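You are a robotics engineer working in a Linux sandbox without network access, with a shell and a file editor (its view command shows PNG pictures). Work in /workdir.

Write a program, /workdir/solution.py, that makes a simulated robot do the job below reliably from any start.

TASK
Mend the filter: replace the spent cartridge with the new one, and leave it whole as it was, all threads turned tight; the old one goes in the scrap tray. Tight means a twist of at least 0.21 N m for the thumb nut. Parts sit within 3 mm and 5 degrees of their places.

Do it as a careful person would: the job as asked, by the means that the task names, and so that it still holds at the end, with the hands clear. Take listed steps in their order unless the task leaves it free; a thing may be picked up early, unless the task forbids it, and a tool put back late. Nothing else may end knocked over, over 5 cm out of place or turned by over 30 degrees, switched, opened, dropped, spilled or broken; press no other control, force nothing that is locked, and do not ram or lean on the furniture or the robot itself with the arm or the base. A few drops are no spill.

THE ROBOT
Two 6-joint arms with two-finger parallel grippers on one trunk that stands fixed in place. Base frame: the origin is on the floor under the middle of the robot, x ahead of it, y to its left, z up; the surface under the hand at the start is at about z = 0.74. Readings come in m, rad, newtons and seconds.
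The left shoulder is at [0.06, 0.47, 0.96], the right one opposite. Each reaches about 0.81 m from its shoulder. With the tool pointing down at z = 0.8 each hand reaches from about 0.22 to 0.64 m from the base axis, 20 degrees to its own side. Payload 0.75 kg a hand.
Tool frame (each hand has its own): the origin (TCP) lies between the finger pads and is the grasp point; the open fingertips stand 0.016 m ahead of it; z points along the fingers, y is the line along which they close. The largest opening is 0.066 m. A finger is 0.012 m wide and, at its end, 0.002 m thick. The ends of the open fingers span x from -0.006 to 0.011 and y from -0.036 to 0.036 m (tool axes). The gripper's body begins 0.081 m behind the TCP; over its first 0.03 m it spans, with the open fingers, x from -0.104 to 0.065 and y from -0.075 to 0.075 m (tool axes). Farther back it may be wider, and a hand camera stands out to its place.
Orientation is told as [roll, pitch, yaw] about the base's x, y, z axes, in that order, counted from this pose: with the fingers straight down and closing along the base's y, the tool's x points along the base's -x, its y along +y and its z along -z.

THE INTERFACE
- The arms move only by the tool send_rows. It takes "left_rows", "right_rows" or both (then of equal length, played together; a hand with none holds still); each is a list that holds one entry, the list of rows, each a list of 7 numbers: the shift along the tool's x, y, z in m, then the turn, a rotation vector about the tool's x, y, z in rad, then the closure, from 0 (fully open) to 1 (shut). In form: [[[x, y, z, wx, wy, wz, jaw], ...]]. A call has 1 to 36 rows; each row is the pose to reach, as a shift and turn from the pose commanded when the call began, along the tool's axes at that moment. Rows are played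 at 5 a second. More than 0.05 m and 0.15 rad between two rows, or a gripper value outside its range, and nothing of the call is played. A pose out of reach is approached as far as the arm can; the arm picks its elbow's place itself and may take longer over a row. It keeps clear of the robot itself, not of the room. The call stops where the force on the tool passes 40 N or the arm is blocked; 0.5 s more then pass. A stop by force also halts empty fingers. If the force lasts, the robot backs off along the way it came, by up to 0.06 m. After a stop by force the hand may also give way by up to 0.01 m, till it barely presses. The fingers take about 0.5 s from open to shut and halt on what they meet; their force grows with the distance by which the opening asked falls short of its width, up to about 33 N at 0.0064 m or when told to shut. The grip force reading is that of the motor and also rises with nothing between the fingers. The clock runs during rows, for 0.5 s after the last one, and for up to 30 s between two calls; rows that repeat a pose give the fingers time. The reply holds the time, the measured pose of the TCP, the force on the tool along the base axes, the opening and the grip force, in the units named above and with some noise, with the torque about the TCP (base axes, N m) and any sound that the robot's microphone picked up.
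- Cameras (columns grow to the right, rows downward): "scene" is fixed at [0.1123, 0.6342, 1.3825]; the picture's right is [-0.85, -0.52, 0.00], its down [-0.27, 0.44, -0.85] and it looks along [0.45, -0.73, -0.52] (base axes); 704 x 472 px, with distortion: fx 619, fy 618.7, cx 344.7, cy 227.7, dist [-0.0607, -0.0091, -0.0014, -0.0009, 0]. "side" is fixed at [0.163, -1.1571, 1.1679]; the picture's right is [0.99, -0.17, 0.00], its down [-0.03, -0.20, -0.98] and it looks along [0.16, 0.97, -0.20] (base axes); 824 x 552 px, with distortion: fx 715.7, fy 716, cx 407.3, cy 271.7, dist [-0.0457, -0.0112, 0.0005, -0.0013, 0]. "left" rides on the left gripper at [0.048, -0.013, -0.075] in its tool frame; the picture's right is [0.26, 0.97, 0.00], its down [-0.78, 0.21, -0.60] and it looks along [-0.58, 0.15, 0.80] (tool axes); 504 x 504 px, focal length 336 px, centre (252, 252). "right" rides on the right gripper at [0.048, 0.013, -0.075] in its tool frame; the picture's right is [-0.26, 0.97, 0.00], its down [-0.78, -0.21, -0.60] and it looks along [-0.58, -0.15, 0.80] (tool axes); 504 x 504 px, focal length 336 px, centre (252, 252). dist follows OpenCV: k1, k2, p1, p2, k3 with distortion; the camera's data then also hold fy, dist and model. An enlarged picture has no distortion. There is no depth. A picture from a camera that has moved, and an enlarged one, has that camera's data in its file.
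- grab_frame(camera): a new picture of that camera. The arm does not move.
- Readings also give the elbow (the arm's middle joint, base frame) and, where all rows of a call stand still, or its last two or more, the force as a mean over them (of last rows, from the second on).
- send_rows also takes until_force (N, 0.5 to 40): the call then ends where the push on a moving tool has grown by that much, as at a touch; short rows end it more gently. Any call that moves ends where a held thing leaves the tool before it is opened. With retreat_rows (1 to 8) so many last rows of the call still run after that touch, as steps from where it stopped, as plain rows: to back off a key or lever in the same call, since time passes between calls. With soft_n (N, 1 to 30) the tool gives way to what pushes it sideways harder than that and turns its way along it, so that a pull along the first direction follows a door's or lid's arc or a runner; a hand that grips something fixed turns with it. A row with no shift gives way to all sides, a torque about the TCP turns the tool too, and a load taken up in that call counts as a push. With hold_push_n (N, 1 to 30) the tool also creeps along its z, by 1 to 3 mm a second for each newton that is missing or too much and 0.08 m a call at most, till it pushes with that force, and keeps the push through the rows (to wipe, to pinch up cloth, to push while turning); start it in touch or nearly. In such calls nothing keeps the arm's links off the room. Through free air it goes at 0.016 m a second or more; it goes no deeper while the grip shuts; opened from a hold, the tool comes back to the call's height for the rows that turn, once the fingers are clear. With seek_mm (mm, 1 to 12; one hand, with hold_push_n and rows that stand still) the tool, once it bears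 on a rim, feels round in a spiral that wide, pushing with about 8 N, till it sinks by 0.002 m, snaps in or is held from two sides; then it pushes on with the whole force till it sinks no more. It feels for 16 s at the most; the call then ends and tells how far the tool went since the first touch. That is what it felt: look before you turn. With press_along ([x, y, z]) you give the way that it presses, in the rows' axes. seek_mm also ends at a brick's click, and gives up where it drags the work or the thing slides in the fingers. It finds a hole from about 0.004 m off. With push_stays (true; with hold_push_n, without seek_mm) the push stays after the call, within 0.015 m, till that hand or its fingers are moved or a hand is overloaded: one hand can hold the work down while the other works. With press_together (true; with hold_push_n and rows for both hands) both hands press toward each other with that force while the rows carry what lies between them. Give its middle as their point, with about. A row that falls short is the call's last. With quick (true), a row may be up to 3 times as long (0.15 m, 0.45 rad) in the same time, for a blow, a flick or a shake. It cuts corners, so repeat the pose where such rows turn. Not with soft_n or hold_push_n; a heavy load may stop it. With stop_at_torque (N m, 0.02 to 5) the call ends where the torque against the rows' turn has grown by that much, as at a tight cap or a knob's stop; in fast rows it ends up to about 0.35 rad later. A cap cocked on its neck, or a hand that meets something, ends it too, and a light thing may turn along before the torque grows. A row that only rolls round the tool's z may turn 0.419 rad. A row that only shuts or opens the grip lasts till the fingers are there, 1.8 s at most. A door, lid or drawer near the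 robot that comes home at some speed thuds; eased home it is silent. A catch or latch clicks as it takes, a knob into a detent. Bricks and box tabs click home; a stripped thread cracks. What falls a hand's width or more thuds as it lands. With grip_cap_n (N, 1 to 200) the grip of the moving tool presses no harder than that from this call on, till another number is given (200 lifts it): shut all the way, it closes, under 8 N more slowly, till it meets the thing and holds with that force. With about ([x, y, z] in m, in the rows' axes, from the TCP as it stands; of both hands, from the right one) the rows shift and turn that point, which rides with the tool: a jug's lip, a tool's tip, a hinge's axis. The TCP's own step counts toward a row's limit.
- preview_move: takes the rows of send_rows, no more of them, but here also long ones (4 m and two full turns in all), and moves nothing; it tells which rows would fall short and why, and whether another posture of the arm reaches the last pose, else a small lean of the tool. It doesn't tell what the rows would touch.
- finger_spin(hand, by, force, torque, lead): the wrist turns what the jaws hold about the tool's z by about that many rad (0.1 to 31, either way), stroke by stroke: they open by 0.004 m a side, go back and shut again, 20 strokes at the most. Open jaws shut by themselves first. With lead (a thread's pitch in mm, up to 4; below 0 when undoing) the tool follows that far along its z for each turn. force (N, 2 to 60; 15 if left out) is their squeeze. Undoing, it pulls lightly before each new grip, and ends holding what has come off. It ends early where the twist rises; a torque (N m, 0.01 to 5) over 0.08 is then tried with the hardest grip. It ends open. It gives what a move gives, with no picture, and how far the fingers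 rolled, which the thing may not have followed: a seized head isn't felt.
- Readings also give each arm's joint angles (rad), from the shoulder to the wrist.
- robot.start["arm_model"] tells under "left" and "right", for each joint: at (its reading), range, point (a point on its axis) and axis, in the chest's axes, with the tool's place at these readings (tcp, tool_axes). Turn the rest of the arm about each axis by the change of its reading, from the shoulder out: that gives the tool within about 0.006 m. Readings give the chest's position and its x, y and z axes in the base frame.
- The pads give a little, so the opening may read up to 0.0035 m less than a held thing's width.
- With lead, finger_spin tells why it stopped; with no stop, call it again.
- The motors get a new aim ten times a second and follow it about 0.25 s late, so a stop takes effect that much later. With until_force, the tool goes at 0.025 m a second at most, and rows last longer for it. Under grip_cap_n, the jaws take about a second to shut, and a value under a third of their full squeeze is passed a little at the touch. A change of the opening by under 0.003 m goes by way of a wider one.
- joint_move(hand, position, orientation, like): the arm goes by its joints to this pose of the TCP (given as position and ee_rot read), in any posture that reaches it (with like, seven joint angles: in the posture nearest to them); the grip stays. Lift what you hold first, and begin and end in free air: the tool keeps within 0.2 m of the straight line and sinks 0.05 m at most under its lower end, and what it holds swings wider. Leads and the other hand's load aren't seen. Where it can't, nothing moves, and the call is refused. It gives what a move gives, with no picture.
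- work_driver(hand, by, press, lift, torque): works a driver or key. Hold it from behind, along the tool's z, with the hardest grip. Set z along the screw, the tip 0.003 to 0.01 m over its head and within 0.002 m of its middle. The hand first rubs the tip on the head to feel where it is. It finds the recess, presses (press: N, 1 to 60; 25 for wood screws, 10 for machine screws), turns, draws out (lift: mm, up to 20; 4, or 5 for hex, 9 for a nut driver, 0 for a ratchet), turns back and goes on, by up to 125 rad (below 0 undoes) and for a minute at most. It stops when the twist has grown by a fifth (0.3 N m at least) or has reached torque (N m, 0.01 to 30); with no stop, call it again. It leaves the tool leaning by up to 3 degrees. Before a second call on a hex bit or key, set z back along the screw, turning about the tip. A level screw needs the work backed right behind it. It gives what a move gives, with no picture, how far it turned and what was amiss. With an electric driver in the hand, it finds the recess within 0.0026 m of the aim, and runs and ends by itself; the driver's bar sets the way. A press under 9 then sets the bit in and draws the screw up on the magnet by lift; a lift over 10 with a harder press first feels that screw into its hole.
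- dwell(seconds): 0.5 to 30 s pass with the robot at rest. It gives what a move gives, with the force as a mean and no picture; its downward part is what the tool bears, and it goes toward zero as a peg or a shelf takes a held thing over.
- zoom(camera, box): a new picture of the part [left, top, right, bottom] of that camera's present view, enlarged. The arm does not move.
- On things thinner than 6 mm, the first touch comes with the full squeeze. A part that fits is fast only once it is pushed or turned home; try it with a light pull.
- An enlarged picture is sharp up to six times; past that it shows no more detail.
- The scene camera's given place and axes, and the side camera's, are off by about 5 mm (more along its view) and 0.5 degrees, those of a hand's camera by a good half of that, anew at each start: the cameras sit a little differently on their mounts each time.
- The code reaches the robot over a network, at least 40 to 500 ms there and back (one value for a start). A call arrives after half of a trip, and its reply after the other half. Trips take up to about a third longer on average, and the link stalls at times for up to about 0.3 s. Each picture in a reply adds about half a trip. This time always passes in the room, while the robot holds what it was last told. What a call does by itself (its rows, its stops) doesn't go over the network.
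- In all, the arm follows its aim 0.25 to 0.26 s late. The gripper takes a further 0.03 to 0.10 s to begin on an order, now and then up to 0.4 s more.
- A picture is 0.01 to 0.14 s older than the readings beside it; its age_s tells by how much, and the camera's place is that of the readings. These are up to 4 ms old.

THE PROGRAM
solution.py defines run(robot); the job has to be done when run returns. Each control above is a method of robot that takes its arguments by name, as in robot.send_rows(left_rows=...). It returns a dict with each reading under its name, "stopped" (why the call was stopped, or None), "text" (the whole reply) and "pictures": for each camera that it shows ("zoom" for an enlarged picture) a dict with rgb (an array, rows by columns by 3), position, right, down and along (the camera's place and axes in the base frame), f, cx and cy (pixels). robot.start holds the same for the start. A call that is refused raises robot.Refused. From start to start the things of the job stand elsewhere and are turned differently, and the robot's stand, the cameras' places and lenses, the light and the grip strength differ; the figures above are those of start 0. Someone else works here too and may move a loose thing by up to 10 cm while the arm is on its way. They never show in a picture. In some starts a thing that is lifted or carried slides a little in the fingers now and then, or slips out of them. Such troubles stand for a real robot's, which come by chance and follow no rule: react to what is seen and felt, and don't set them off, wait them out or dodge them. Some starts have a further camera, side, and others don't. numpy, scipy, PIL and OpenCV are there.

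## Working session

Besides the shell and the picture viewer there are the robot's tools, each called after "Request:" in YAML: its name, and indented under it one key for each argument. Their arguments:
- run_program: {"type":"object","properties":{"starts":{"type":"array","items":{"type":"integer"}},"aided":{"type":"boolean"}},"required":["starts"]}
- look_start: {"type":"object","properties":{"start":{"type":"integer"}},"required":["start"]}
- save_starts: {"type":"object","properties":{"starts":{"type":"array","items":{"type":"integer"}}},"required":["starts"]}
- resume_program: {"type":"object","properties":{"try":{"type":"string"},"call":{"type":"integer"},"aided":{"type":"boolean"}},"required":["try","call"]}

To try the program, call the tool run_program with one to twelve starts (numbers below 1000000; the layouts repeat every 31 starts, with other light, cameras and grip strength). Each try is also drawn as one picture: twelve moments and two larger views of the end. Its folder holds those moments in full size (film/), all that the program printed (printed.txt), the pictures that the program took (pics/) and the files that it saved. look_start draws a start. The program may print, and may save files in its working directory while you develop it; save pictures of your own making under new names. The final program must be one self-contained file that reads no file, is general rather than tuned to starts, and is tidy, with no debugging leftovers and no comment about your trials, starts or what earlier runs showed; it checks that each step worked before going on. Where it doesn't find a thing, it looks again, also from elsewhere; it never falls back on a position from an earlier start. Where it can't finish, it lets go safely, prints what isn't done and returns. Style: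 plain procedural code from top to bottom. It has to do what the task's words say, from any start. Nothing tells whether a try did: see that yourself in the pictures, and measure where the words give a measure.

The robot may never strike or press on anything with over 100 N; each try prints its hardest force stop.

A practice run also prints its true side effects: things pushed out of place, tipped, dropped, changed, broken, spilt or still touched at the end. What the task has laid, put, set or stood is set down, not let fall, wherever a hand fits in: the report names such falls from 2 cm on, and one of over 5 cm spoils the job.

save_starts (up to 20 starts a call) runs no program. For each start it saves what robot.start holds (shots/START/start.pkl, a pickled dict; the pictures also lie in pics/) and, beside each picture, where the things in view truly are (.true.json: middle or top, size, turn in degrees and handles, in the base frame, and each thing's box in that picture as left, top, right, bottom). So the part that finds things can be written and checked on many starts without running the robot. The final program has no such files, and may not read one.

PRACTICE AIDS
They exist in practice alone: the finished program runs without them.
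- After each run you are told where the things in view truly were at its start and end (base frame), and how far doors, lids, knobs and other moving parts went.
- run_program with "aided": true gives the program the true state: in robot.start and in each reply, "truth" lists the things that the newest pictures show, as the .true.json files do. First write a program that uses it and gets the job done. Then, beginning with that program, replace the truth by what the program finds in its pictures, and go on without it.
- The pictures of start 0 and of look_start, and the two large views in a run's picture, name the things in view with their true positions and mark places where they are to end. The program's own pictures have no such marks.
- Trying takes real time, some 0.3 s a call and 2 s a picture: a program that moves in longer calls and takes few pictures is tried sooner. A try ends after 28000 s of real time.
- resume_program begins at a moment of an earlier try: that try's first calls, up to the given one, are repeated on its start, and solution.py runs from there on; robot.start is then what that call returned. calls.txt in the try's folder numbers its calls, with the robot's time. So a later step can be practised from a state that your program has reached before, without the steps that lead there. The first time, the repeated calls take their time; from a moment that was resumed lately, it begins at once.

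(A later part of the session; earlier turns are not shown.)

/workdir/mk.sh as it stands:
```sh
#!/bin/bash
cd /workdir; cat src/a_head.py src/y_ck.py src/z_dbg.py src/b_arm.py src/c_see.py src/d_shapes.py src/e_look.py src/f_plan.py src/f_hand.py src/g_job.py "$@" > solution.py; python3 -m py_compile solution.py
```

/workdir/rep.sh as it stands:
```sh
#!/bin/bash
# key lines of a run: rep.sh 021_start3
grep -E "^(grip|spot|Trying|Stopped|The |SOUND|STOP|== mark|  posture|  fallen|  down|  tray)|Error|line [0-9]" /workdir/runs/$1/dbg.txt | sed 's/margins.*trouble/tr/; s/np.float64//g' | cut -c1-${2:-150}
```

Request:
run_program:
  starts: [202,203,204,205,206,207,208,209,210,211,215,216]
  aided: true

```text
start 202: the program ran to its end; ended at 766 s after 417 calls; force stops 0; side effects: none; picture: runs/030_start202/film.png
truly, at the start (base frame, m): new cartridge middle [0.472, 0.257, 0.787], turned 108.0 degrees; filter bell middle [0.483, 0.07, 0.822], turned -90.0 degrees; thumb nut middle [0.483, 0.07, 0.884], turned -90.0 degrees; spent cartridge middle [0.483, 0.07, 0.817], turned -90.0 degrees; scrap top [0.473, -0.145, 0.744], turned -90.0 degrees; plunger knob middle [0.403, 0.425, 0.752], turned -90.0 degrees; scrap tray middle [0.473, -0.145, 0.754], turned -90.0 degrees; locking collar middle [0.498, 0.425, 0.751], turned -90.0 degrees; plunger knob middle [0.403, 0.52, 0.752], turned -90.0 degrees; spout middle [0.602, 0.437, 0.787], turned -90.0 degrees
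truly, at the end (base frame, m): new cartridge middle [0.483, 0.07, 0.817], turned 14.0 degrees; filter bell middle [0.483, 0.069, 0.822], turned -89.0 degrees; thumb nut middle [0.483, 0.07, 0.884], turned 138.0 degrees; spent cartridge middle [0.487, -0.149, 0.791], turned -106.0 degrees; scrap top [0.473, -0.145, 0.744], turned -90.0 degrees; plunger knob middle [0.403, 0.425, 0.752], turned -90.0 degrees; cane sugar box middle [0.398, -0.512, 0.755], turned 3.0 degrees; locking collar middle [0.498, 0.425, 0.751], turned -90.0 degrees; plunger knob middle [0.403, 0.52, 0.752], turned -90.0 degrees; shipping label middle [0.581, -0.492, 0.815], turned -90.0 degrees; scrap tray middle [0.473, -0.145, 0.754], turned -90.0 degrees; drip coffee box middle [0.398, -0.607, 0.761], turned -2.0 degrees; locking collar middle [0.498, 0.52, 0.751], turned -90.0 degrees; spout middle [0.602, 0.437, 0.787], turned -90.0 degrees; label feeder middle [0.614, -0.492, 0.777], turned -90.0 degrees; spout middle [0.602, 0.493, 0.787], turned -90.0 degrees
truly, parts that move: brown carton left bottom flap turns from 90 (shut) to 0 (open) degrees: 0 at the start, 0 to 0 on the way, 0 at the end
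Trying drops [('bell', 'lift', 2), ('new', 'carry', 1), ('new', 'lift', 1)]
Trying again: forced drop of new
SOUND thud 323.4
Trying again: forced drop of new
SOUND thud 484.2
Trying again: forced drop of bell
The thumb nut was tightened with 0.35 N m.

start 203: the program ran to its end; ended at 667 s after 358 calls; force stops 0; side effects: none; picture: runs/030_start203/film.png
truly, at the start (base frame, m): new cartridge middle [0.411, 0.248, 0.787], turned 15.0 degrees; filter bell middle [0.483, 0.07, 0.822], turned -90.0 degrees; thumb nut middle [0.483, 0.07, 0.884], turned -90.0 degrees; spent cartridge middle [0.483, 0.07, 0.817], turned -90.0 degrees; scrap top [0.473, -0.145, 0.744], turned -90.0 degrees; scrap tray middle [0.473, -0.145, 0.754], turned -90.0 degrees; plunger knob middle [0.403, 0.425, 0.752], turned -90.0 degrees; locking collar middle [0.498, 0.425, 0.751], turned -90.0 degrees
truly, at the end (base frame, m): new cartridge middle [0.483, 0.07, 0.817], turned -4.0 degrees; filter bell middle [0.483, 0.07, 0.822], turned -77.0 degrees; thumb nut middle [0.483, 0.07, 0.884], turned 118.0 degrees; spent cartridge middle [0.486, -0.149, 0.791], turned -105.0 degrees; scrap top [0.473, -0.145, 0.744], turned -90.0 degrees; plunger knob middle [0.403, 0.425, 0.752], turned -90.0 degrees; cane sugar box middle [0.398, -0.512, 0.755], turned 3.0 degrees; locking collar middle [0.498, 0.425, 0.751], turned -90.0 degrees; plunger knob middle [0.403, 0.52, 0.752], turned -90.0 degrees; scrap tray middle [0.473, -0.145, 0.754], turned -90.0 degrees; shipping label middle [0.581, -0.492, 0.815], turned -90.0 degrees; locking collar middle [0.498, 0.52, 0.751], turned -90.0 degrees; drip coffee box middle [0.398, -0.607, 0.761], turned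 -2.0 degrees; spout middle [0.602, 0.437, 0.787], turned -90.0 degrees; spout middle [0.602, 0.493, 0.787], turned -90.0 degrees; label feeder middle [0.614, -0.492, 0.777], turned -90.0 degrees
Trying drops [('bell', 'carry', 1), ('bell', 'lift', 2), ('nut', 'carry', 2)]
Trying again: forced drop of bell
Trying again: forced drop of bell
SOUND thud 462.8
Trying again: forced drop of nut
The thumb nut was tightened with 0.40 N m.

start 204: the program ran to its end; ended at 178 s after 101 calls; force stops 0; side effects: none; picture: runs/030_start204/film.png
truly, at the start (base frame, m): new cartridge middle [0.281, 0.051, 0.787], turned 34.0 degrees; filter bell middle [0.383, -0.08, 0.822], turned -90.0 degrees; thumb nut middle [0.383, -0.08, 0.884], turned -90.0 degrees; spent cartridge middle [0.383, -0.08, 0.817], turned -90.0 degrees; scrap top [0.373, -0.295, 0.744], turned -90.0 degrees; scrap tray middle [0.373, -0.295, 0.754], turned -90.0 degrees; plunger knob middle [0.303, 0.275, 0.752], turned -90.0 degrees; locking collar middle [0.398, 0.275, 0.751], turned -90.0 degrees; spout middle [0.502, 0.287, 0.787], turned -90.0 degrees
truly, at the end (base frame, m): new cartridge middle [0.281, 0.051, 0.787], turned 34.0 degrees; filter bell middle [0.383, -0.08, 0.822], turned -90.0 degrees; thumb nut middle [0.353, -0.18, 0.755], turned -135.0 degrees; spent cartridge middle [0.383, -0.08, 0.817], turned -90.0 degrees; scrap top [0.373, -0.297, 0.744], turned -89.0 degrees; plunger knob middle [0.303, 0.37, 0.752], turned -90.0 degrees; plunger knob middle [0.303, 0.275, 0.752], turned -90.0 degrees; locking collar middle [0.398, 0.37, 0.751], turned -90.0 degrees; scrap tray middle [0.373, -0.297, 0.754], turned -89.0 degrees; locking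 collar middle [0.398, 0.275, 0.751], turned -90.0 degrees; spout middle [0.502, 0.343, 0.787], turned -90.0 degrees; spout middle [0.502, 0.287, 0.787], turned -90.0 degrees; spout holder middle [0.528, 0.315, 0.752], turned -90.0 degrees; shipping label middle [0.481, -0.642, 0.815], turned -90.0 degrees; cane sugar box middle [0.298, -0.662, 0.755], turned 3.0 degrees
Trying drops [('bell', 'carry', 2), ('bell', 'lift', 2), ('nut', 'carry', 1)]
SOUND thud 134.6
Trying again: forced drop of nut
Stopped: no hand can get at the thumb nut. Not done: take the thumb nut off, take the bell off, put the spent

start 205: the program ran to its end; ended at 426 s after 257 calls; force stops 0; side effects: wf nut is still touched; picture: runs/030_start205/film.png
truly, at the start (base frame, m): new cartridge middle [0.332, 0.075, 0.787], turned 86.0 degrees; filter bell middle [0.383, -0.08, 0.822], turned -90.0 degrees; thumb nut middle [0.383, -0.08, 0.884], turned -90.0 degrees; spent cartridge middle [0.383, -0.08, 0.817], turned -90.0 degrees; scrap top [0.373, -0.295, 0.744], turned -90.0 degrees; plunger knob middle [0.303, 0.275, 0.752], turned -90.0 degrees; locking collar middle [0.398, 0.275, 0.751], turned -90.0 degrees; leaflet middle [0.617, -0.075, 0.873], turned -91.0 degrees; scrap tray middle [0.373, -0.295, 0.754], turned -90.0 degrees; spout middle [0.502, 0.287, 0.787], turned -90.0 degrees; plunger knob middle [0.303, 0.37, 0.752], turned -90.0 degrees; spout middle [0.502, 0.343, 0.787], turned -90.0 degrees
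truly, at the end (base frame, m): new cartridge middle [0.332, 0.075, 0.787], turned 86.0 degrees; filter bell middle [0.383, -0.08, 0.822], turned -90.0 degrees; thumb nut middle [0.375, -0.37, 1.017], turned -57.0 degrees; spent cartridge middle [0.383, -0.08, 0.817], turned -90.0 degrees; scrap top [0.373, -0.295, 0.744], turned -90.0 degrees; plunger knob middle [0.303, 0.37, 0.752], turned -90.0 degrees; locking collar middle [0.398, 0.37, 0.751], turned -90.0 degrees; plunger knob middle [0.303, 0.275, 0.752], turned -90.0 degrees; scrap tray middle [0.373, -0.295, 0.754], turned -90.0 degrees; spout middle [0.502, 0.343, 0.787], turned -90.0 degrees; locking collar middle [0.398, 0.275, 0.751], turned -90.0 degrees; spout middle [0.502, 0.287, 0.787], turned -90.0 degrees; spout holder middle [0.528, 0.315, 0.752], turned -90.0 degrees; shipping label middle [0.481, -0.642, 0.815], turned -90.0 degrees; label feeder middle [0.514, -0.642, 0.777], turned -90.0 degrees; cane sugar box middle [0.298, -0.662, 0.755], turned 3.0 degrees
Trying drops [('new', 'lift', 1), ('nut', 'carry', 1), ('nut', 'lift', 2)]
SOUND thud 138.7
Trying again: forced drop of nut
Trying again: the thumb nut is not where it was
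Trying again: the thumb nut is not where it was
Trying again: the thumb nut is not where it was
Trying again: the thumb nut is not where it was
Trying again: the thumb nut is not where it was
Trying again: the thumb nut is not where it was
Stopped: there is no free place on the table. Not done: take the thumb nut off, take the bell off, put the spe
The right hand could not be cleared: there is no free place on the table.

start 206: the program ran to its end; ended at 678 s after 371 calls; force stops 0; side effects: none; picture: runs/030_start206/film.png
truly, at the start (base frame, m): new cartridge middle [0.299, 0.228, 0.787], turned -2.0 degrees; filter bell middle [0.433, 0.07, 0.822], turned -90.0 degrees; thumb nut middle [0.433, 0.07, 0.884], turned -90.0 degrees; spent cartridge middle [0.433, 0.07, 0.817], turned -90.0 degrees; scrap top [0.423, -0.145, 0.744], turned -90.0 degrees; scrap tray middle [0.423, -0.145, 0.754], turned -90.0 degrees; plunger knob middle [0.353, 0.425, 0.752], turned -90.0 degrees; locking collar middle [0.448, 0.425, 0.751], turned -90.0 degrees; spout middle [0.552, 0.437, 0.787], turned -90.0 degrees; spout middle [0.552, 0.493, 0.787], turned -90.0 degrees; plunger knob middle [0.353, 0.52, 0.752], turned -90.0 degrees; locking collar middle [0.448, 0.52, 0.751], turned -90.0 degrees; spout holder middle [0.578, 0.465, 0.752], turned -90.0 degrees; leaflet middle [0.71, 0.01, 0.873], turned -75.0 degrees
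truly, at the end (base frame, m): new cartridge middle [0.433, 0.071, 0.817], turned -4.0 degrees; filter bell middle [0.434, 0.07, 0.822], turned -91.0 degrees; thumb nut middle [0.433, 0.07, 0.884], turned -155.0 degrees; spent cartridge middle [0.425, -0.136, 0.791], turned -103.0 degrees; scrap top [0.423, -0.145, 0.744], turned -90.0 degrees; plunger knob middle [0.353, 0.425, 0.752], turned -90.0 degrees; locking collar middle [0.448, 0.425, 0.751], turned -90.0 degrees; cane sugar box middle [0.348, -0.512, 0.755], turned 3.0 degrees; shipping label middle [0.531, -0.492, 0.815], turned -90.0 degrees; plunger knob middle [0.353, 0.52, 0.752], turned -90.0 degrees; scrap tray middle [0.423, -0.145, 0.754], turned -90.0 degrees; spout middle [0.552, 0.437, 0.787], turned -90.0 degrees; locking collar middle [0.448, 0.52, 0.751], turned -90.0 degrees; spout middle [0.552, 0.493, 0.787], turned -90.0 degrees; label feeder middle [0.564, -0.492, 0.777], turned -90.0 degrees; drip coffee box middle [0.348, -0.607, 0.761], turned -2.0 degrees
Trying drops [('new', 'carry', 1), ('nut', 'carry', 1), ('spent', 'lift', 1)]
SOUND thud 145.0
Trying again: forced drop of nut
SOUND thud 307.5
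Trying again: forced drop of spent
SOUND thud 395.9
Trying again: forced drop of new
The thumb nut was tightened with 0.37 N m.

start 207: the program ran to its end; ended at 303 s after 169 calls; force stops 0; side effects: wf nut on the floor; picture: runs/030_start207/film.png
truly, at the start (base frame, m): new cartridge middle [0.336, 0.043, 0.787], turned -139.0 degrees; filter bell middle [0.433, 0.12, 0.822], turned -90.0 degrees; thumb nut middle [0.433, 0.12, 0.884], turned -90.0 degrees; spent cartridge middle [0.433, 0.12, 0.817], turned -90.0 degrees; scrap top [0.423, -0.095, 0.744], turned -90.0 degrees; scrap tray middle [0.423, -0.095, 0.754], turned -90.0 degrees
truly, at the end (base frame, m): new cartridge middle [0.336, 0.043, 0.787], turned -139.0 degrees; filter bell middle [0.433, 0.12, 0.822], turned -90.0 degrees; thumb nut middle [-0.18, 0.275, 0.015], turned -91.0 degrees; spent cartridge middle [0.433, 0.12, 0.817], turned -90.0 degrees; scrap top [0.423, -0.095, 0.744], turned -90.0 degrees; cane sugar box middle [0.348, -0.462, 0.755], turned 3.0 degrees; plunger knob middle [0.353, 0.475, 0.752], turned -90.0 degrees; shipping label middle [0.531, -0.442, 0.815], turned -90.0 degrees; locking collar middle [0.448, 0.475, 0.751], turned -90.0 degrees; drip coffee box middle [0.348, -0.557, 0.761], turned -2.0 degrees; plunger knob middle [0.353, 0.57, 0.752], turned -90.0 degrees; label feeder middle [0.564, -0.442, 0.777], turned -90.0 degrees; spout middle [0.552, 0.487, 0.787], turned -90.0 degrees; scrap tray middle [0.423, -0.095, 0.754], turned -90.0 degrees; cocoa tin middle [0.468, -0.567, 0.76], turned -90.0 degrees; locking collar middle [0.448, 0.57, 0.751], turned -90.0 degrees
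truly, parts that move: brown carton left bottom flap turns from 90 (shut) to 0 (open) degrees: 0 at the start, 0 to 0 on the way, 0 at the end; brown carton left wall turns from 90 (shut) to 0 (open) degrees: 2 at the start, 2 to 2 on the way, 2 at the end
Trying drops [('bell', 'lift', 2), ('new', 'lift', 1), ('nut', 'carry', 1)]
SOUND thud 143.3
Trying again: forced drop of nut
SOUND thud 144.9
Trying again: the thumb nut is not where it was
Trying again: the thumb nut is not where it was
Stopped: no hand can get at the thumb nut. Not done: take the thumb nut off, take the bell off, put the spent

start 208: the program ran to its end; ended at 1057 s after 633 calls; force stops 0; side effects: none; picture: runs/030_start208/film.png
truly, at the start (base frame, m): new cartridge middle [0.378, 0.058, 0.787], turned 73.0 degrees; filter bell middle [0.483, 0.07, 0.822], turned -90.0 degrees; thumb nut middle [0.483, 0.07, 0.884], turned -90.0 degrees; spent cartridge middle [0.483, 0.07, 0.817], turned -90.0 degrees; scrap top [0.473, -0.145, 0.744], turned -90.0 degrees; scrap tray middle [0.473, -0.145, 0.754], turned -90.0 degrees
truly, at the end (base frame, m): new cartridge middle [0.483, 0.07, 0.817], turned 82.0 degrees; filter bell middle [0.483, 0.069, 0.822], turned 95.0 degrees; thumb nut middle [0.483, 0.07, 0.884], turned -178.0 degrees; spent cartridge middle [0.488, -0.148, 0.791], turned -106.0 degrees; scrap top [0.473, -0.145, 0.744], turned -90.0 degrees; plunger knob middle [0.403, 0.425, 0.752], turned -90.0 degrees; cane sugar box middle [0.398, -0.512, 0.755], turned 3.0 degrees; locking collar middle [0.498, 0.425, 0.751], turned -90.0 degrees; plunger knob middle [0.403, 0.52, 0.752], turned -90.0 degrees; scrap tray middle [0.473,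 -0.145, 0.754], turned -90.0 degrees; shipping label middle [0.581, -0.492, 0.815], turned -90.0 degrees; locking collar middle [0.498, 0.52, 0.751], turned -90.0 degrees; drip coffee box middle [0.398, -0.607, 0.761], turned -2.0 degrees; spout middle [0.602, 0.437, 0.787], turned -90.0 degrees; spout middle [0.602, 0.493, 0.787], turned -90.0 degrees; label feeder middle [0.614, -0.492, 0.777], turned -90.0 degrees
Trying drops [('bell', 'carry', 1), ('bell', 'lift', 2), ('nut', 'carry', 2)]
SOUND thud 186.4
Trying again: forced drop of bell
SOUND thud 397.9
Trying again: forced drop of bell
Trying again: the thumb nut is not where it was
SOUND thud 598.3
Trying again: forced drop of nut
Trying again: a pose was out of reach
Trying again: a pose was out of reach
Trying again: a pose was out of reach
Trying again: a pose was out of reach
Trying again: a pose was out of reach
The thumb nut was tightened with 0.37 N m.

start 209: the program ran to its end; ended at 722 s after 384 calls; force stops 0; side effects: none; picture: runs/030_start209/film.png
truly, at the start (base frame, m): new cartridge middle [0.454, 0.131, 0.787], turned -180.0 degrees; filter bell middle [0.433, -0.03, 0.822], turned -90.0 degrees; thumb nut middle [0.433, -0.03, 0.884], turned -90.0 degrees; spent cartridge middle [0.433, -0.03, 0.817], turned -90.0 degrees; scrap top [0.423, -0.245, 0.744], turned -90.0 degrees; scrap tray middle [0.423, -0.245, 0.754], turned -90.0 degrees; plunger knob middle [0.353, 0.325, 0.752], turned -90.0 degrees; locking collar middle [0.448, 0.325, 0.751], turned -90.0 degrees
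truly, at the end (base frame, m): new cartridge middle [0.433, -0.03, 0.817], turned 166.0 degrees; filter bell middle [0.433, -0.03, 0.822], turned -86.0 degrees; thumb nut middle [0.433, -0.03, 0.884], turned 92.0 degrees; spent cartridge middle [0.426, -0.249, 0.791], turned -109.0 degrees; scrap top [0.423, -0.245, 0.744], turned -90.0 degrees; plunger knob middle [0.353, 0.325, 0.752], turned -90.0 degrees; plunger knob middle [0.353, 0.42, 0.752], turned -90.0 degrees; scrap tray middle [0.423, -0.245, 0.754], turned -90.0 degrees; locking collar middle [0.448, 0.325, 0.751], turned -90.0 degrees; locking collar middle [0.448, 0.42, 0.751], turned -90.0 degrees; spout middle [0.552, 0.337, 0.787], turned -90.0 degrees; spout middle [0.552, 0.393, 0.787], turned -90.0 degrees; spout holder middle [0.578, 0.365, 0.752], turned -90.0 degrees; cane sugar box middle [0.348, -0.612, 0.755], turned 3.0 degrees; shipping label middle [0.531, -0.592, 0.815], turned -90.0 degrees
Trying drops [('bell', 'lift', 2), ('new', 'lift', 1), ('nut', 'carry', 1)]
SOUND thud 156.1
Trying again: forced drop of nut
Trying again: the new cartridge is not where it was
Trying again: forced drop of new
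Trying again: forced drop of bell
The thumb nut was tightened with 0.34 N m.

start 210: the program ran to its end; ended at 213 s after 120 calls; force stops 0; side effects: wf nut is still touched; picture: runs/030_start210/film.png
truly, at the start (base frame, m): new cartridge middle [0.338, 0.181, 0.787], turned -112.0 degrees; filter bell middle [0.383, -0.08, 0.822], turned -90.0 degrees; thumb nut middle [0.383, -0.08, 0.884], turned -90.0 degrees; spent cartridge middle [0.383, -0.08, 0.817], turned -90.0 degrees; scrap top [0.373, -0.295, 0.744], turned -90.0 degrees; plunger knob middle [0.303, 0.275, 0.752], turned -90.0 degrees; scrap tray middle [0.373, -0.295, 0.754], turned -90.0 degrees; locking collar middle [0.398, 0.275, 0.751], turned -90.0 degrees; spout middle [0.502, 0.287, 0.787], turned -90.0 degrees; plunger knob middle [0.303, 0.37, 0.752], turned -90.0 degrees; locking collar middle [0.398, 0.37, 0.751], turned -90.0 degrees
truly, at the end (base frame, m): new cartridge middle [0.338, 0.181, 0.787], turned -112.0 degrees; filter bell middle [0.383, -0.08, 0.822], turned -90.0 degrees; thumb nut middle [0.362, -0.392, 1.021], turned 25.0 degrees; spent cartridge middle [0.383, -0.08, 0.817], turned -90.0 degrees; scrap top [0.373, -0.295, 0.744], turned -90.0 degrees; plunger knob middle [0.303, 0.37, 0.752], turned -90.0 degrees; plunger knob middle [0.303, 0.275, 0.752], turned -90.0 degrees; locking collar middle [0.398, 0.37, 0.751], turned -90.0 degrees; locking collar middle [0.398, 0.275, 0.751], turned -90.0 degrees; spout middle [0.502, 0.343, 0.787], turned -90.0 degrees; scrap tray middle [0.373, -0.295, 0.754], turned -90.0 degrees; spout middle [0.502, 0.287, 0.787], turned -90.0 degrees; spout holder middle [0.528, 0.315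, 0.752], turned -90.0 degrees; shipping label middle [0.481, -0.642, 0.815], turned -90.0 degrees; label feeder middle [0.514, -0.642, 0.777], turned -90.0 degrees; cane sugar box middle [0.298, -0.662, 0.755], turned 3.0 degrees
Trying drops [('new', 'carry', 1), ('new', 'lift', 1), ('nut', 'carry', 1)]
SOUND thud 140.2
Trying again: forced drop of nut
Stopped: there is no free place on the table. Not done: take the thumb nut off, take the bell off, put the spe
The right hand could not be cleared: there is no free place on the table.

start 211: the program ran to its end; ended at 746 s after 436 calls; force stops 0; side effects: none; picture: runs/030_start211/film.png
truly, at the start (base frame, m): new cartridge middle [0.327, 0.166, 0.787], turned -62.0 degrees; filter bell middle [0.433, 0.02, 0.822], turned -90.0 degrees; thumb nut middle [0.433, 0.02, 0.884], turned -90.0 degrees; spent cartridge middle [0.433, 0.02, 0.817], turned -90.0 degrees; scrap top [0.423, -0.195, 0.744], turned -90.0 degrees; scrap tray middle [0.423, -0.195, 0.754], turned -90.0 degrees; leaflet middle [0.635, -0.054, 0.873], turned -81.0 degrees; plunger knob middle [0.353, 0.375, 0.752], turned -90.0 degrees; locking collar middle [0.448, 0.375, 0.751], turned -90.0 degrees; spout middle [0.552, 0.387, 0.787], turned -90.0 degrees
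truly, at the end (base frame, m): new cartridge middle [0.433, 0.019, 0.817], turned -63.0 degrees; filter bell middle [0.434, 0.02, 0.822], turned -89.0 degrees; thumb nut middle [0.433, 0.02, 0.884], turned 78.0 degrees; spent cartridge middle [0.422, -0.19, 0.791], turned -105.0 degrees; scrap top [0.423, -0.195, 0.744], turned -90.0 degrees; plunger knob middle [0.353, 0.375, 0.752], turned -90.0 degrees; locking collar middle [0.448, 0.375, 0.751], turned -90.0 degrees; plunger knob middle [0.353, 0.47, 0.752], turned -90.0 degrees; scrap tray middle [0.423, -0.195, 0.754], turned -90.0 degrees; locking collar middle [0.448, 0.47, 0.751], turned -90.0 degrees; spout middle [0.552, 0.387, 0.787], turned -90.0 degrees; spout middle [0.552, 0.443, 0.787], turned -90.0 degrees; shipping label middle [0.531, -0.542, 0.815], turned -90.0 degrees; cane sugar box middle [0.348, -0.562, 0.755], turned 3.0 degrees; spout holder middle [0.578, 0.415, 0.752], turned -90.0 degrees; label feeder middle [0.564, -0.542, 0.777], turned -90.0 degrees
Trying drops [('new', 'carry', 1), ('nut', 'carry', 2), ('nut', 'lift', 2)]
SOUND thud 267.6
Trying again: forced drop of new
Trying again: forced drop of nut
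SOUND thud 465.3
Trying again: forced drop of nut
The thumb nut was tightened with 0.35 N m.

start 215: the program ran to its end; ended at 270 s after 148 calls; force stops 0; side effects: none; picture: runs/030_start215/film.png
truly, at the start (base frame, m): new cartridge middle [0.521, 0.143, 0.787], turned -150.0 degrees; filter bell middle [0.433, -0.03, 0.822], turned -90.0 degrees; thumb nut middle [0.433, -0.03, 0.884], turned -90.0 degrees; spent cartridge middle [0.433, -0.03, 0.817], turned -90.0 degrees; scrap top [0.423, -0.245, 0.744], turned -90.0 degrees; scrap tray middle [0.423, -0.245, 0.754], turned -90.0 degrees; plunger knob middle [0.353, 0.325, 0.752], turned -90.0 degrees
truly, at the end (base frame, m): new cartridge middle [0.521, 0.143, 0.787], turned -150.0 degrees; filter bell middle [0.402, -0.043, 0.893], turned -90.0 degrees; thumb nut middle [0.315, 0.008, 0.75], turned 172.0 degrees; spent cartridge middle [0.435, -0.029, 0.818], turned -93.0 degrees; scrap top [0.423, -0.245, 0.744], turned -90.0 degrees; plunger knob middle [0.353, 0.325, 0.752], turned -90.0 degrees; locking collar middle [0.448, 0.325, 0.751], turned -90.0 degrees; plunger knob middle [0.353, 0.42, 0.752], turned -90.0 degrees; scrap tray middle [0.423, -0.245, 0.754], turned -90.0 degrees; locking collar middle [0.448, 0.42, 0.751], turned -90.0 degrees; spout middle [0.552, 0.337, 0.787], turned -90.0 degrees; spout middle [0.552, 0.393, 0.787], turned -90.0 degrees; spout holder middle [0.578, 0.365, 0.752], turned -90.0 degrees; shipping label middle [0.531, -0.592, 0.815], turned -90.0 degrees; cane sugar box middle [0.348, -0.612, 0.755], turned 3.0 degrees; label feeder middle [0.564, -0.592, 0.777], turned -90.0 degrees
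Trying drops [('bell', 'carry', 1), ('nut', 'carry', 2), ('spent', 'lift', 1)]
Trying again: forced drop of bell
Stopped: the filter bell was not found. Not done: take the bell off, put the spent cartridge in the scrap tray

start 216: the program ran to its end; ended at 1399 s after 851 calls; force stops 0; side effects: none; picture: runs/030_start216/film.png
truly, at the start (base frame, m): new cartridge middle [0.444, 0.225, 0.787], turned 38.0 degrees; filter bell middle [0.483, 0.07, 0.822], turned -90.0 degrees; thumb nut middle [0.483, 0.07, 0.884], turned -90.0 degrees; spent cartridge middle [0.483, 0.07, 0.817], turned -90.0 degrees; scrap top [0.473, -0.145, 0.744], turned -90.0 degrees; scrap tray middle [0.473, -0.145, 0.754], turned -90.0 degrees; plunger knob middle [0.403, 0.425, 0.752], turned -90.0 degrees
truly, at the end (base frame, m): new cartridge middle [0.484, 0.07, 0.817], turned 48.0 degrees; filter bell middle [0.484, 0.071, 0.822], turned -68.0 degrees; thumb nut middle [0.483, 0.07, 0.884], turned 130.0 degrees; spent cartridge middle [0.457, -0.116, 0.791], turned -98.0 degrees; scrap top [0.473, -0.145, 0.744], turned -90.0 degrees; plunger knob middle [0.403, 0.425, 0.752], turned -90.0 degrees; cane sugar box middle [0.398, -0.512, 0.755], turned 3.0 degrees; plunger knob middle [0.403, 0.52, 0.752], turned -90.0 degrees; locking collar middle [0.498, 0.425, 0.751], turned -90.0 degrees; scrap tray middle [0.473, -0.145, 0.754], turned -90.0 degrees; shipping label middle [0.581, -0.492, 0.815], turned -90.0 degrees; locking collar middle [0.498, 0.52, 0.751], turned -90.0 degrees; drip coffee box middle [0.398, -0.607, 0.761], turned -2.0 degrees; spout middle [0.602, 0.437, 0.787], turned -90.0 degrees; spout middle [0.602,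 0.493, 0.787], turned -90.0 degrees; label feeder middle [0.614, -0.492, 0.777], turned -90.0 degrees
Trying drops [('bell', 'carry', 1), ('bell', 'carry', 2), ('new', 'lift', 1)]
Trying again: forced drop of bell
Trying again: forced drop of new
SOUND thud 427.6
Trying again: forced drop of bell
Trying again: the filter bell does not go on
Trying again: the filter bell does not go on
Trying again: the filter bell does not go on
Trying again: the filter bell does not go on
The thumb nut was tightened with 0.36 N m.
```

```bash
cd /workdir && ./mk.sh && wc -l solution.py src/*.py && ./rep.sh 030_start205 200
```

```text
  1789 solution.py
    94 src/a_head.py
   247 src/b_arm.py
   224 src/c_see.py
   192 src/d_shapes.py
   288 src/e_look.py
   282 src/f_hand.py
   183 src/f_plan.py
   235 src/g_job.py
    23 src/y_ck.py
    21 src/z_dbg.py
  3578 total
  tray fit [353.8, -335.3, 739.9] yaw 1.55 match 0.46 154
  tray fit [354.4, -334.0, 738.9] yaw 1.55 match 0.55 180
  tray fit [354.0, -333.8, 738.9] yaw 1.55 match 0.66 151
== mark step0 call 29 t 35.6
Trying drops [('new', 'lift', 1), ('nut', 'carry', 1), ('nut', 'lift', 2)]
spot nut [-107.7, -104.0, 0.0] tr 0.69
SOUND thud 138.7
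Trying again: forced drop of nut
  posture [(62, 0.0, 0.68), (53, 0.08, 0.62), (51, 0.09, 0.61), (28, 0.51, 0.56)]
grip nut right cost 3.47 tilt 0.75 roll 1.58 lean 0.00 [-162.7, -54.0, 10.5]
  posture []
Trying again: the thumb nut is not where it was
  posture [(61, 0.0, 0.67), (52, 0.08, 0.62), (28, 0.51, 0.56), (26, 0.51, 0.54)]
grip nut right cost 3.47 tilt 0.75 roll 1.58 lean 0.00 [-162.7, -54.0, 10.5]
  posture []
Trying again: the thumb nut is not where it was
  posture [(62, 0.0, 0.68), (52, 0.08, 0.61), (50, 0.08, 0.61), (27, 0.5, 0.56)]
grip nut right cost 3.47 tilt 0.75 roll 1.58 lean 0.00 [-165.2, -54.0, 10.5]
  posture []
Trying again: the thumb nut is not where it was
  posture [(62, 0.0, 0.68), (53, 0.08, 0.62), (51, 0.09, 0.61), (47, 0.1, 0.58)]
grip nut right cost 3.47 tilt 0.75 roll 1.58 lean 0.00 [-165.2, -54.0, 10.5]
  posture []
Trying again: the thumb nut is not where it was
  posture [(63, 0.0, 0.68), (52, 0.09, 0.62), (27, 0.5, 0.55), (27, 0.51, 0.55)]
grip nut right cost 3.47 tilt 0.75 roll 1.58 lean 0.00 [-165.2, -54.0, 10.5]
  posture []
Trying again: the thumb nut is not where it was
  posture [(61, 0.0, 0.67), (51, 0.09, 0.61), (27, 0.51, 0.56), (27, 0.51, 0.56)]
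grip nut right cost 3.47 tilt 0.75 roll 1.58 lean 0.00 [-165.2, -54.0, 10.5]
  posture []
Trying again: the thumb nut is not where it was
  posture [(63, 0.0, 0.68), (52, 0.09, 0.62), (28, 0.51, 0.57), (27, 0.5, 0.55)]
grip nut right cost 3.47 tilt 0.75 roll 1.58 lean 0.00 [-167.7, -54.0, 10.5]
  posture [(37, 0.0, 0.51)]
grip nut right cost 4.19 tilt 0.75 roll 1.58 lean 0.00 [-173.2, -52.6, 10.8]
Stopped: there is no free place on the table. Not done: take the thumb nut off, take the bell off, put the spent cartridge in the scrap tray, fit the new cartridge, put the bell on, screw the thumb nu
The right hand could not be cleared: there is no free place on the table.
```

```bash
cd /workdir && cat src/a_head.py src/b_arm.py
```

```text
"""Replace the cartridge of the water filter.

The nut and the bell are taken off and stood on the table, the spent cartridge is set in the
scrap tray, and the new cartridge, the bell and the nut go on in that order. The arms' readings
are corrected by fitting the outline of the filter in the hand cameras, which also show how a
part sits in the fingers. Lengths are in metres, angles in radians.
"""
from itertools import groupby, product

import cv2
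import numpy as np
from scipy.spatial.transform import Rotation
import pickle  #D

HANDS = ('left', 'right')
OTHER = {'left': 'right', 'right': 'left'}
TABLE = 0.74
UP = np.array([0.0, 0.0, 1.0])
DOWN = np.diag([-1.0, 1.0, -1.0])
NAMES = {'base': 'filter', 'nut': 'thumb nut', 'bell': 'filter bell', 'spent': 'spent cartridge',
         'new': 'new cartridge', 'tray': 'scrap tray'}


class Unfinished(Exception):
    """The job cannot be carried further."""


class Mishap(Exception):
    """A step went wrong in a way that another try may mend."""


# ---------------------------------------------------------------- poses

def turn(vector):
    return Rotation.from_rotvec(vector).as_matrix()


def turn_vector(matrix):
    return Rotation.from_matrix(matrix).as_rotvec()


def pose(position, rotation=np.eye(3)):
    T = np.eye(4)
    T[:3, :3], T[:3, 3] = rotation, position
    return T


def inverse(T):
    return pose(-T[:3, :3].T @ T[:3, 3], T[:3, :3].T)


def apply(T, points):
    return points @ T[:3, :3].T + T[:3, 3]


def nudge(x):
    return pose(x[:3], turn(x[3:]))


def between(A, B):
    """The shift and turn that lead from pose A to pose B, in A's axes."""
    D = inverse(A) @ B
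    return np.r_[D[:3, 3], turn_vector(D[:3, :3])]


def shifted(T, shift):
    return pose(T[:3, 3] + shift, T[:3, :3])


def at_height(T, z):
    return shifted(T, UP * (z - T[2, 3]))


def lean(T):
    return np.arccos(np.clip(T[2, 2], -1, 1))


def yaw_of(T):
    return np.arctan2(T[1, 0], T[0, 0])


def upright(T):
    return pose(T[:3, 3], turn(UP * yaw_of(T)))


def gap(a, b):
    return np.hypot(a[0] - b[0], a[1] - b[1])


def nearest_rotation(columns):
    U, _, V = np.linalg.svd(np.array(columns).T)
    return U @ V


# ---------------------------------------------------------------- arms

JOINTS = [0, 1, 3, 4, 5, 6]
FRICTION = np.array([3.0, 14.0, 7.0, 3.0, 4.0, 3.0]) * 1e-3    # half the dead band of each joint
GIVE = np.array([0.0, 36.0, 24.0, 15.0, 15.0, 0.0]) * 1e-3      # each joint's sag per metre of lever
OPENING = 0.066
REACH = 0.598       # from shoulder to wrist
STRAIGHT = 0.28     # with less bend in the wrist, rows cannot be followed
SAFE_HEIGHT = TABLE + 0.2


def make_arm(start, hand):
    model, chest = start['arm_model'][hand], np.array(start['chest position'])
    axes = np.array(model['axis'])[JOINTS]
    tool = pose(np.array(model['tcp']) + chest, nearest_rotation(model['tool_axes']))
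    return {'at': np.array(model['at'])[JOINTS], 'points': np.array(model['point'])[JOINTS] + chest,
            'axes': axes / np.linalg.norm(axes, axis=1, keepdims=True), 'spin': np.sign(axes[5] @ tool[:3, 2]),
            'tool': tool, 'command': tool,
            'error': np.zeros(9), 'mount': np.eye(4), 'jaw': 0.0, 'holds': None, 'astray': True}


def forward(arm, q):
    """The tool's pose and the Jacobian at joint angles q."""
    T, axes, points = np.eye(4), [], []
    for axis, point, angle in zip(arm['axes'], arm['points'], q - arm['at']):
        axes.append(T[:3, :3] @ axis)
        points.append(apply(T, point))
        R = cv2.Rodrigues(axis * angle)[0]
        T = T @ pose(point - R @ point, R)
    T = T @ arm['tool']
    return T, np.vstack([np.cross(axes, T[:3, 3] - np.array(points)).T, np.array(axes).T])


def miss(goal, T):
    return np.r_[goal[:3, 3] - T[:3, 3], turn_vector(goal[:3, :3] @ T[:3, :3].T)]


def backward(arm, goal, q):
    """Joint angles near q for a pose; the forearm is kept from rolling where the wrist is straight."""
    weight = np.r_[1, 1, 1, 0.1, 0.1, 0.1]
    q = q.copy()
    for _ in range(40):
        T, J = forward(arm, q)
        J = J * weight[:, None]
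        keep = np.diag([0, 0, 0, 1e-3 * np.exp(-(q[4] / STRAIGHT) ** 2), 0, 0])
        step = np.linalg.solve(J.T @ J + keep + 1e-6 * np.eye(6),
                               J.T @ (miss(goal, T) * weight) - keep @ q)
        q += step * min(1.0, 0.3 / (np.abs(step).max() + 1e-12))
        q[2] = max(q[2], 0.25)
        if np.abs(step).max() < 1e-5:
            break
    return q


def true_pose(arm, q=None, error=None):
    q = arm['q'] if q is None else q
    error = arm['error'] if error is None else error
    return shifted(forward(arm, q + error[:6])[0], error[6:])


def joints_for(arm, goal, q):
    offsets, shift = arm['error'][:6], arm['error'][6:]
    return backward(arm, shifted(goal, -shift), q + offsets) - offsets


def note(S, reply):
    """Keeps the readings of a reply; the joint angles are sharpened with the finer tool pose."""
    for hand in HANDS:
        arm = S[hand]
        q = np.array(reply[hand + '_joint angles'])[JOINTS]
        read = pose(reply[hand + '_position'],
                    Rotation.from_euler('xyz', reply[hand + '_ee_rot']).as_matrix() @ DOWN)
        T, J = forward(arm, q)
        weight = np.r_[4, 4, 4, 1, 1, 1]
        J = J * weight[:, None]
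        arm['q'] = q + np.linalg.solve(J.T @ J + np.eye(6), J.T @ (miss(read, T) * weight))
        arm['read'] = read
        arm['width'], arm['squeeze'] = reply[hand + '_gripper_width'], reply[hand + '_finger_force']
        arm['wrench'] = np.r_[reply.get(hand + '_mean force', reply[hand + '_force']),
                              reply[hand + '_torque']]
        if arm['holds']:
            S['at'][arm['holds']] = true_pose(arm) @ arm['grip']
    S['reply'] = reply  #D
    return reply


def sag(arm, q):
    return -GIVE * forward(arm, q)[1][2]


def heading(arm, position):
    away = position[..., :2] - arm['points'][1, :2]
    return np.arctan2(away[..., 1], away[..., 0])


def tool_pose(arm, position, tilt):
    """The tool at a position, pointing down and leaning away from its shoulder by tilt."""
    return pose(position, turn(UP * heading(arm, position)) @ turn([0, -tilt, 0]) @ DOWN)


def to_wrist(arm, T):
    """The way from the shoulder to the wrist with the tool at T."""
    return T[:3, 3] - 0.2 * T[:3, 2] - arm['error'][6:] - arm['points'][1]


def stretch(arm, T):
    return np.linalg.norm(to_wrist(arm, T))


def wrist_bend(arm, T):
    """The angle between the forearm and the tool at T."""
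    x, y, z = to_wrist(arm, T)
    dip = np.arccos(min(stretch(arm, T) / 0.606, 1)) - np.arctan2(z, np.hypot(x, y))
    forearm = (turn(UP * np.arctan2(y, x)) @ turn([0, dip, 0]))[:, 0]
    return np.arccos(np.clip(forearm @ T[:3, 2], -1, 1))


def least_tilt(arm, position):
    """The least tilt with which the arm reaches a position with some ease."""
    return next((tilt for tilt in np.arange(0, 1.3, 0.01)
                 if stretch(arm, tool_pose(arm, position, tilt)) < REACH - 0.012), 1.3)


def within_reach(arm, T, pivot):
    """The pose T, leant about a pivot by as little as brings it within reach."""
    sideways = turn(UP * heading(arm, T[:3, 3]))[:, 1]
    for extra in np.arange(0, 1.0, 0.004):
        leant = pose(pivot, turn(-extra * sideways)) @ pose(-pivot) @ T
        if stretch(arm, leant) < REACH:
            break
    return leant


def swing(S, hand, aim):
    """Goes to a posture by the joints. After that the commanded pose is known."""
    arm = S[hand]
    T = forward(arm, aim)[0]
    angles = Rotation.from_matrix(T[:3, :3] @ DOWN).as_euler('xyz')
    reply = note(S, S['robot'].joint_move(hand=hand, position=T[:3, 3].tolist(), orientation=angles.tolist(),
                                          like=np.insert(aim, 2, 0.0).tolist()))
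    arm.update(command=T, aim=aim, astray=bool(reply['stopped']))
    print('  swing', np.round(aim, 2), np.round(arm['q'] - aim, 2), reply['stopped'], reply['time'])  #D
    if reply['stopped']:
        raise Mishap(reply['stopped'])


def send(S, hand, rows, **options):
    """Sends rows and keeps track of the commanded pose. Returns the reason for a stop, or None."""
    arm = S[hand]
    reply = note(S, S['robot'].send_rows(**{hand + '_rows': [np.array(rows).tolist()]}, **options))
    stopped = reply['stopped'] or ('a pose was out of reach' if 'out of reach' in reply['text'] else None)
    if stopped:
        print('STOP', reply['text'].splitlines()[-3:], reply['time'])  #D
        arm.update(command=forward(arm, arm['q'] - sag(arm, arm['q']))[0], astray=True)
    else:
        arm['command'] = arm['command'] @ nudge(np.array(rows[-1][:6]))
    arm['aim'] = backward(arm, arm['command'], arm['q'])
    LOG.append(dict(kind='move', hand=hand, q=arm['q'], aim=arm['aim'], w=arm['wrench'], t=reply['time'], stopped=stopped, squeeze=arm['squeeze'], holds=arm['holds'], tcp=true_pose(arm), call=S['robot'].calls, width=arm['width'], text=reply['text'] if stopped or 'heard' in reply else ''))  #D
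    if 'heard' in reply: print('SOUND', reply['heard'], reply['time'])  #D
    return stopped


def play(S, hand, aims):
    """Sends the rows that lead through some postures."""
    arm = S[hand]
    poses, last = [], arm['command']
    for q in aims:
        step = between(last, forward(arm, q)[0])
        count = int(max(np.linalg.norm(step[:3]) / 0.047, np.linalg.norm(step[3:]) / 0.14)) + 1
        poses += [last @ nudge(step * k / count) for k in range(1, count + 1)]
        last = poses[-1]
    for first in range(0, len(poses), 36):
        stopped = send(S, hand, [[*between(arm['command'], T), arm['jaw']] for T in poses[first:first + 36]])
        if stopped:
            raise Mishap(stopped)


def follow(S, hand, path):
    """Takes the joints along a path, leading each by its friction, and leaves them at rest."""
    arm = S[hand]
    path = np.array([arm['q']] + path)
    leads = np.clip(np.diff(path, axis=0) / 4e-4, -1, 1) * FRICTION
    aims = [q - sag(arm, q) + lead for q, lead in zip(path, [leads[0], *leads])]
    aims += [aims[-1], aims[-1], aims[-1] - leads[-1]]
    for straight, part in groupby(aims, lambda q: abs(q[4]) < STRAIGHT):
        if straight:
            for q in reversed(list(part)[::-3]):
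                try:
                    swing(S, hand, q)
                except S['robot'].Refused:
                    play(S, hand, [q])
        else:
            play(S, hand, part)


def move(S, hand, *goals, pace=0.03):
    """Moves the true tool in straight lines through the goals, by at most pace a row."""
    arm = S[hand]
    T, q, path = true_pose(arm), arm['q'], []
    for goal in goals:
        step = between(T, goal)
        count = int(max(np.linalg.norm(step[:3]) / pace, np.linalg.norm(step[3:]) / 0.11)) + 1
        for k in range(1, count + 1):
            waypoint = T @ nudge(step * k / count)
            q = joints_for(arm, within_reach(arm, waypoint, waypoint[:3, 3]), q)
            path.append(q)
        T = goal
    follow(S, hand, path)


def settle(S, hand, goal, within=0.0015, tries=3):
    """Repeats a move until the readings agree with the goal; its height may be twice as far off."""
    for _ in range(tries):
        if np.linalg.norm((goal - true_pose(S[hand]))[:3, 3] * [1, 1, 0.5]) < within:
            break
        move(S, hand, goal, pace=0.012)


def travel(S, hand, goal):
    """Takes a hand to a pose by a way that leads over everything on the table."""
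    arm = S[hand]
    here = true_pose(arm)
    height = SAFE_HEIGHT + (SHAPES[arm['holds']]['pad'] if arm['holds'] else 0)
    ways = [at_height(T, height) for T in (here, goal) if T[2, 3] < height]
    if arm['astray'] or abs(arm['aim'][5]) > 1.0:
        move(S, hand, at_height(here, max(here[2, 3], height)))
        above = arm['read'][:3, 3] + 0.02 * UP
        swing(S, hand, backward(arm, tool_pose(arm, above, least_tilt(arm, above) + 0.1), arm['q']))
        ways = [at_height(goal, max(goal[2, 3], height))]
    elif gap(here[:3, 3], goal[:3, 3]) < 0.03 and np.linalg.norm(between(here, goal)[3:]) < 0.5:
        ways = []
    move(S, hand, *ways, goal)


def set_jaw(S, hand, opening):
    S[hand]['jaw'] = 1 - opening / OPENING
    send(S, hand, [[0, 0, 0, 0, 0, 0, S[hand]['jaw']]] * 3)


def roll_to(S, hand, angle, step=0.41, **options):
    """Rolls the wrist to an angle; greater is clockwise from behind. Returns the reason for a stop."""
    arm = S[hand]
    way = angle - arm['spin'] * arm['aim'][5]
    angles = np.linspace(0, way, int(abs(way) / step) + 2)[1:]
    return send(S, hand, [[0, 0, 0, 0, 0, a, arm['jaw']] for a in angles], **options)
```

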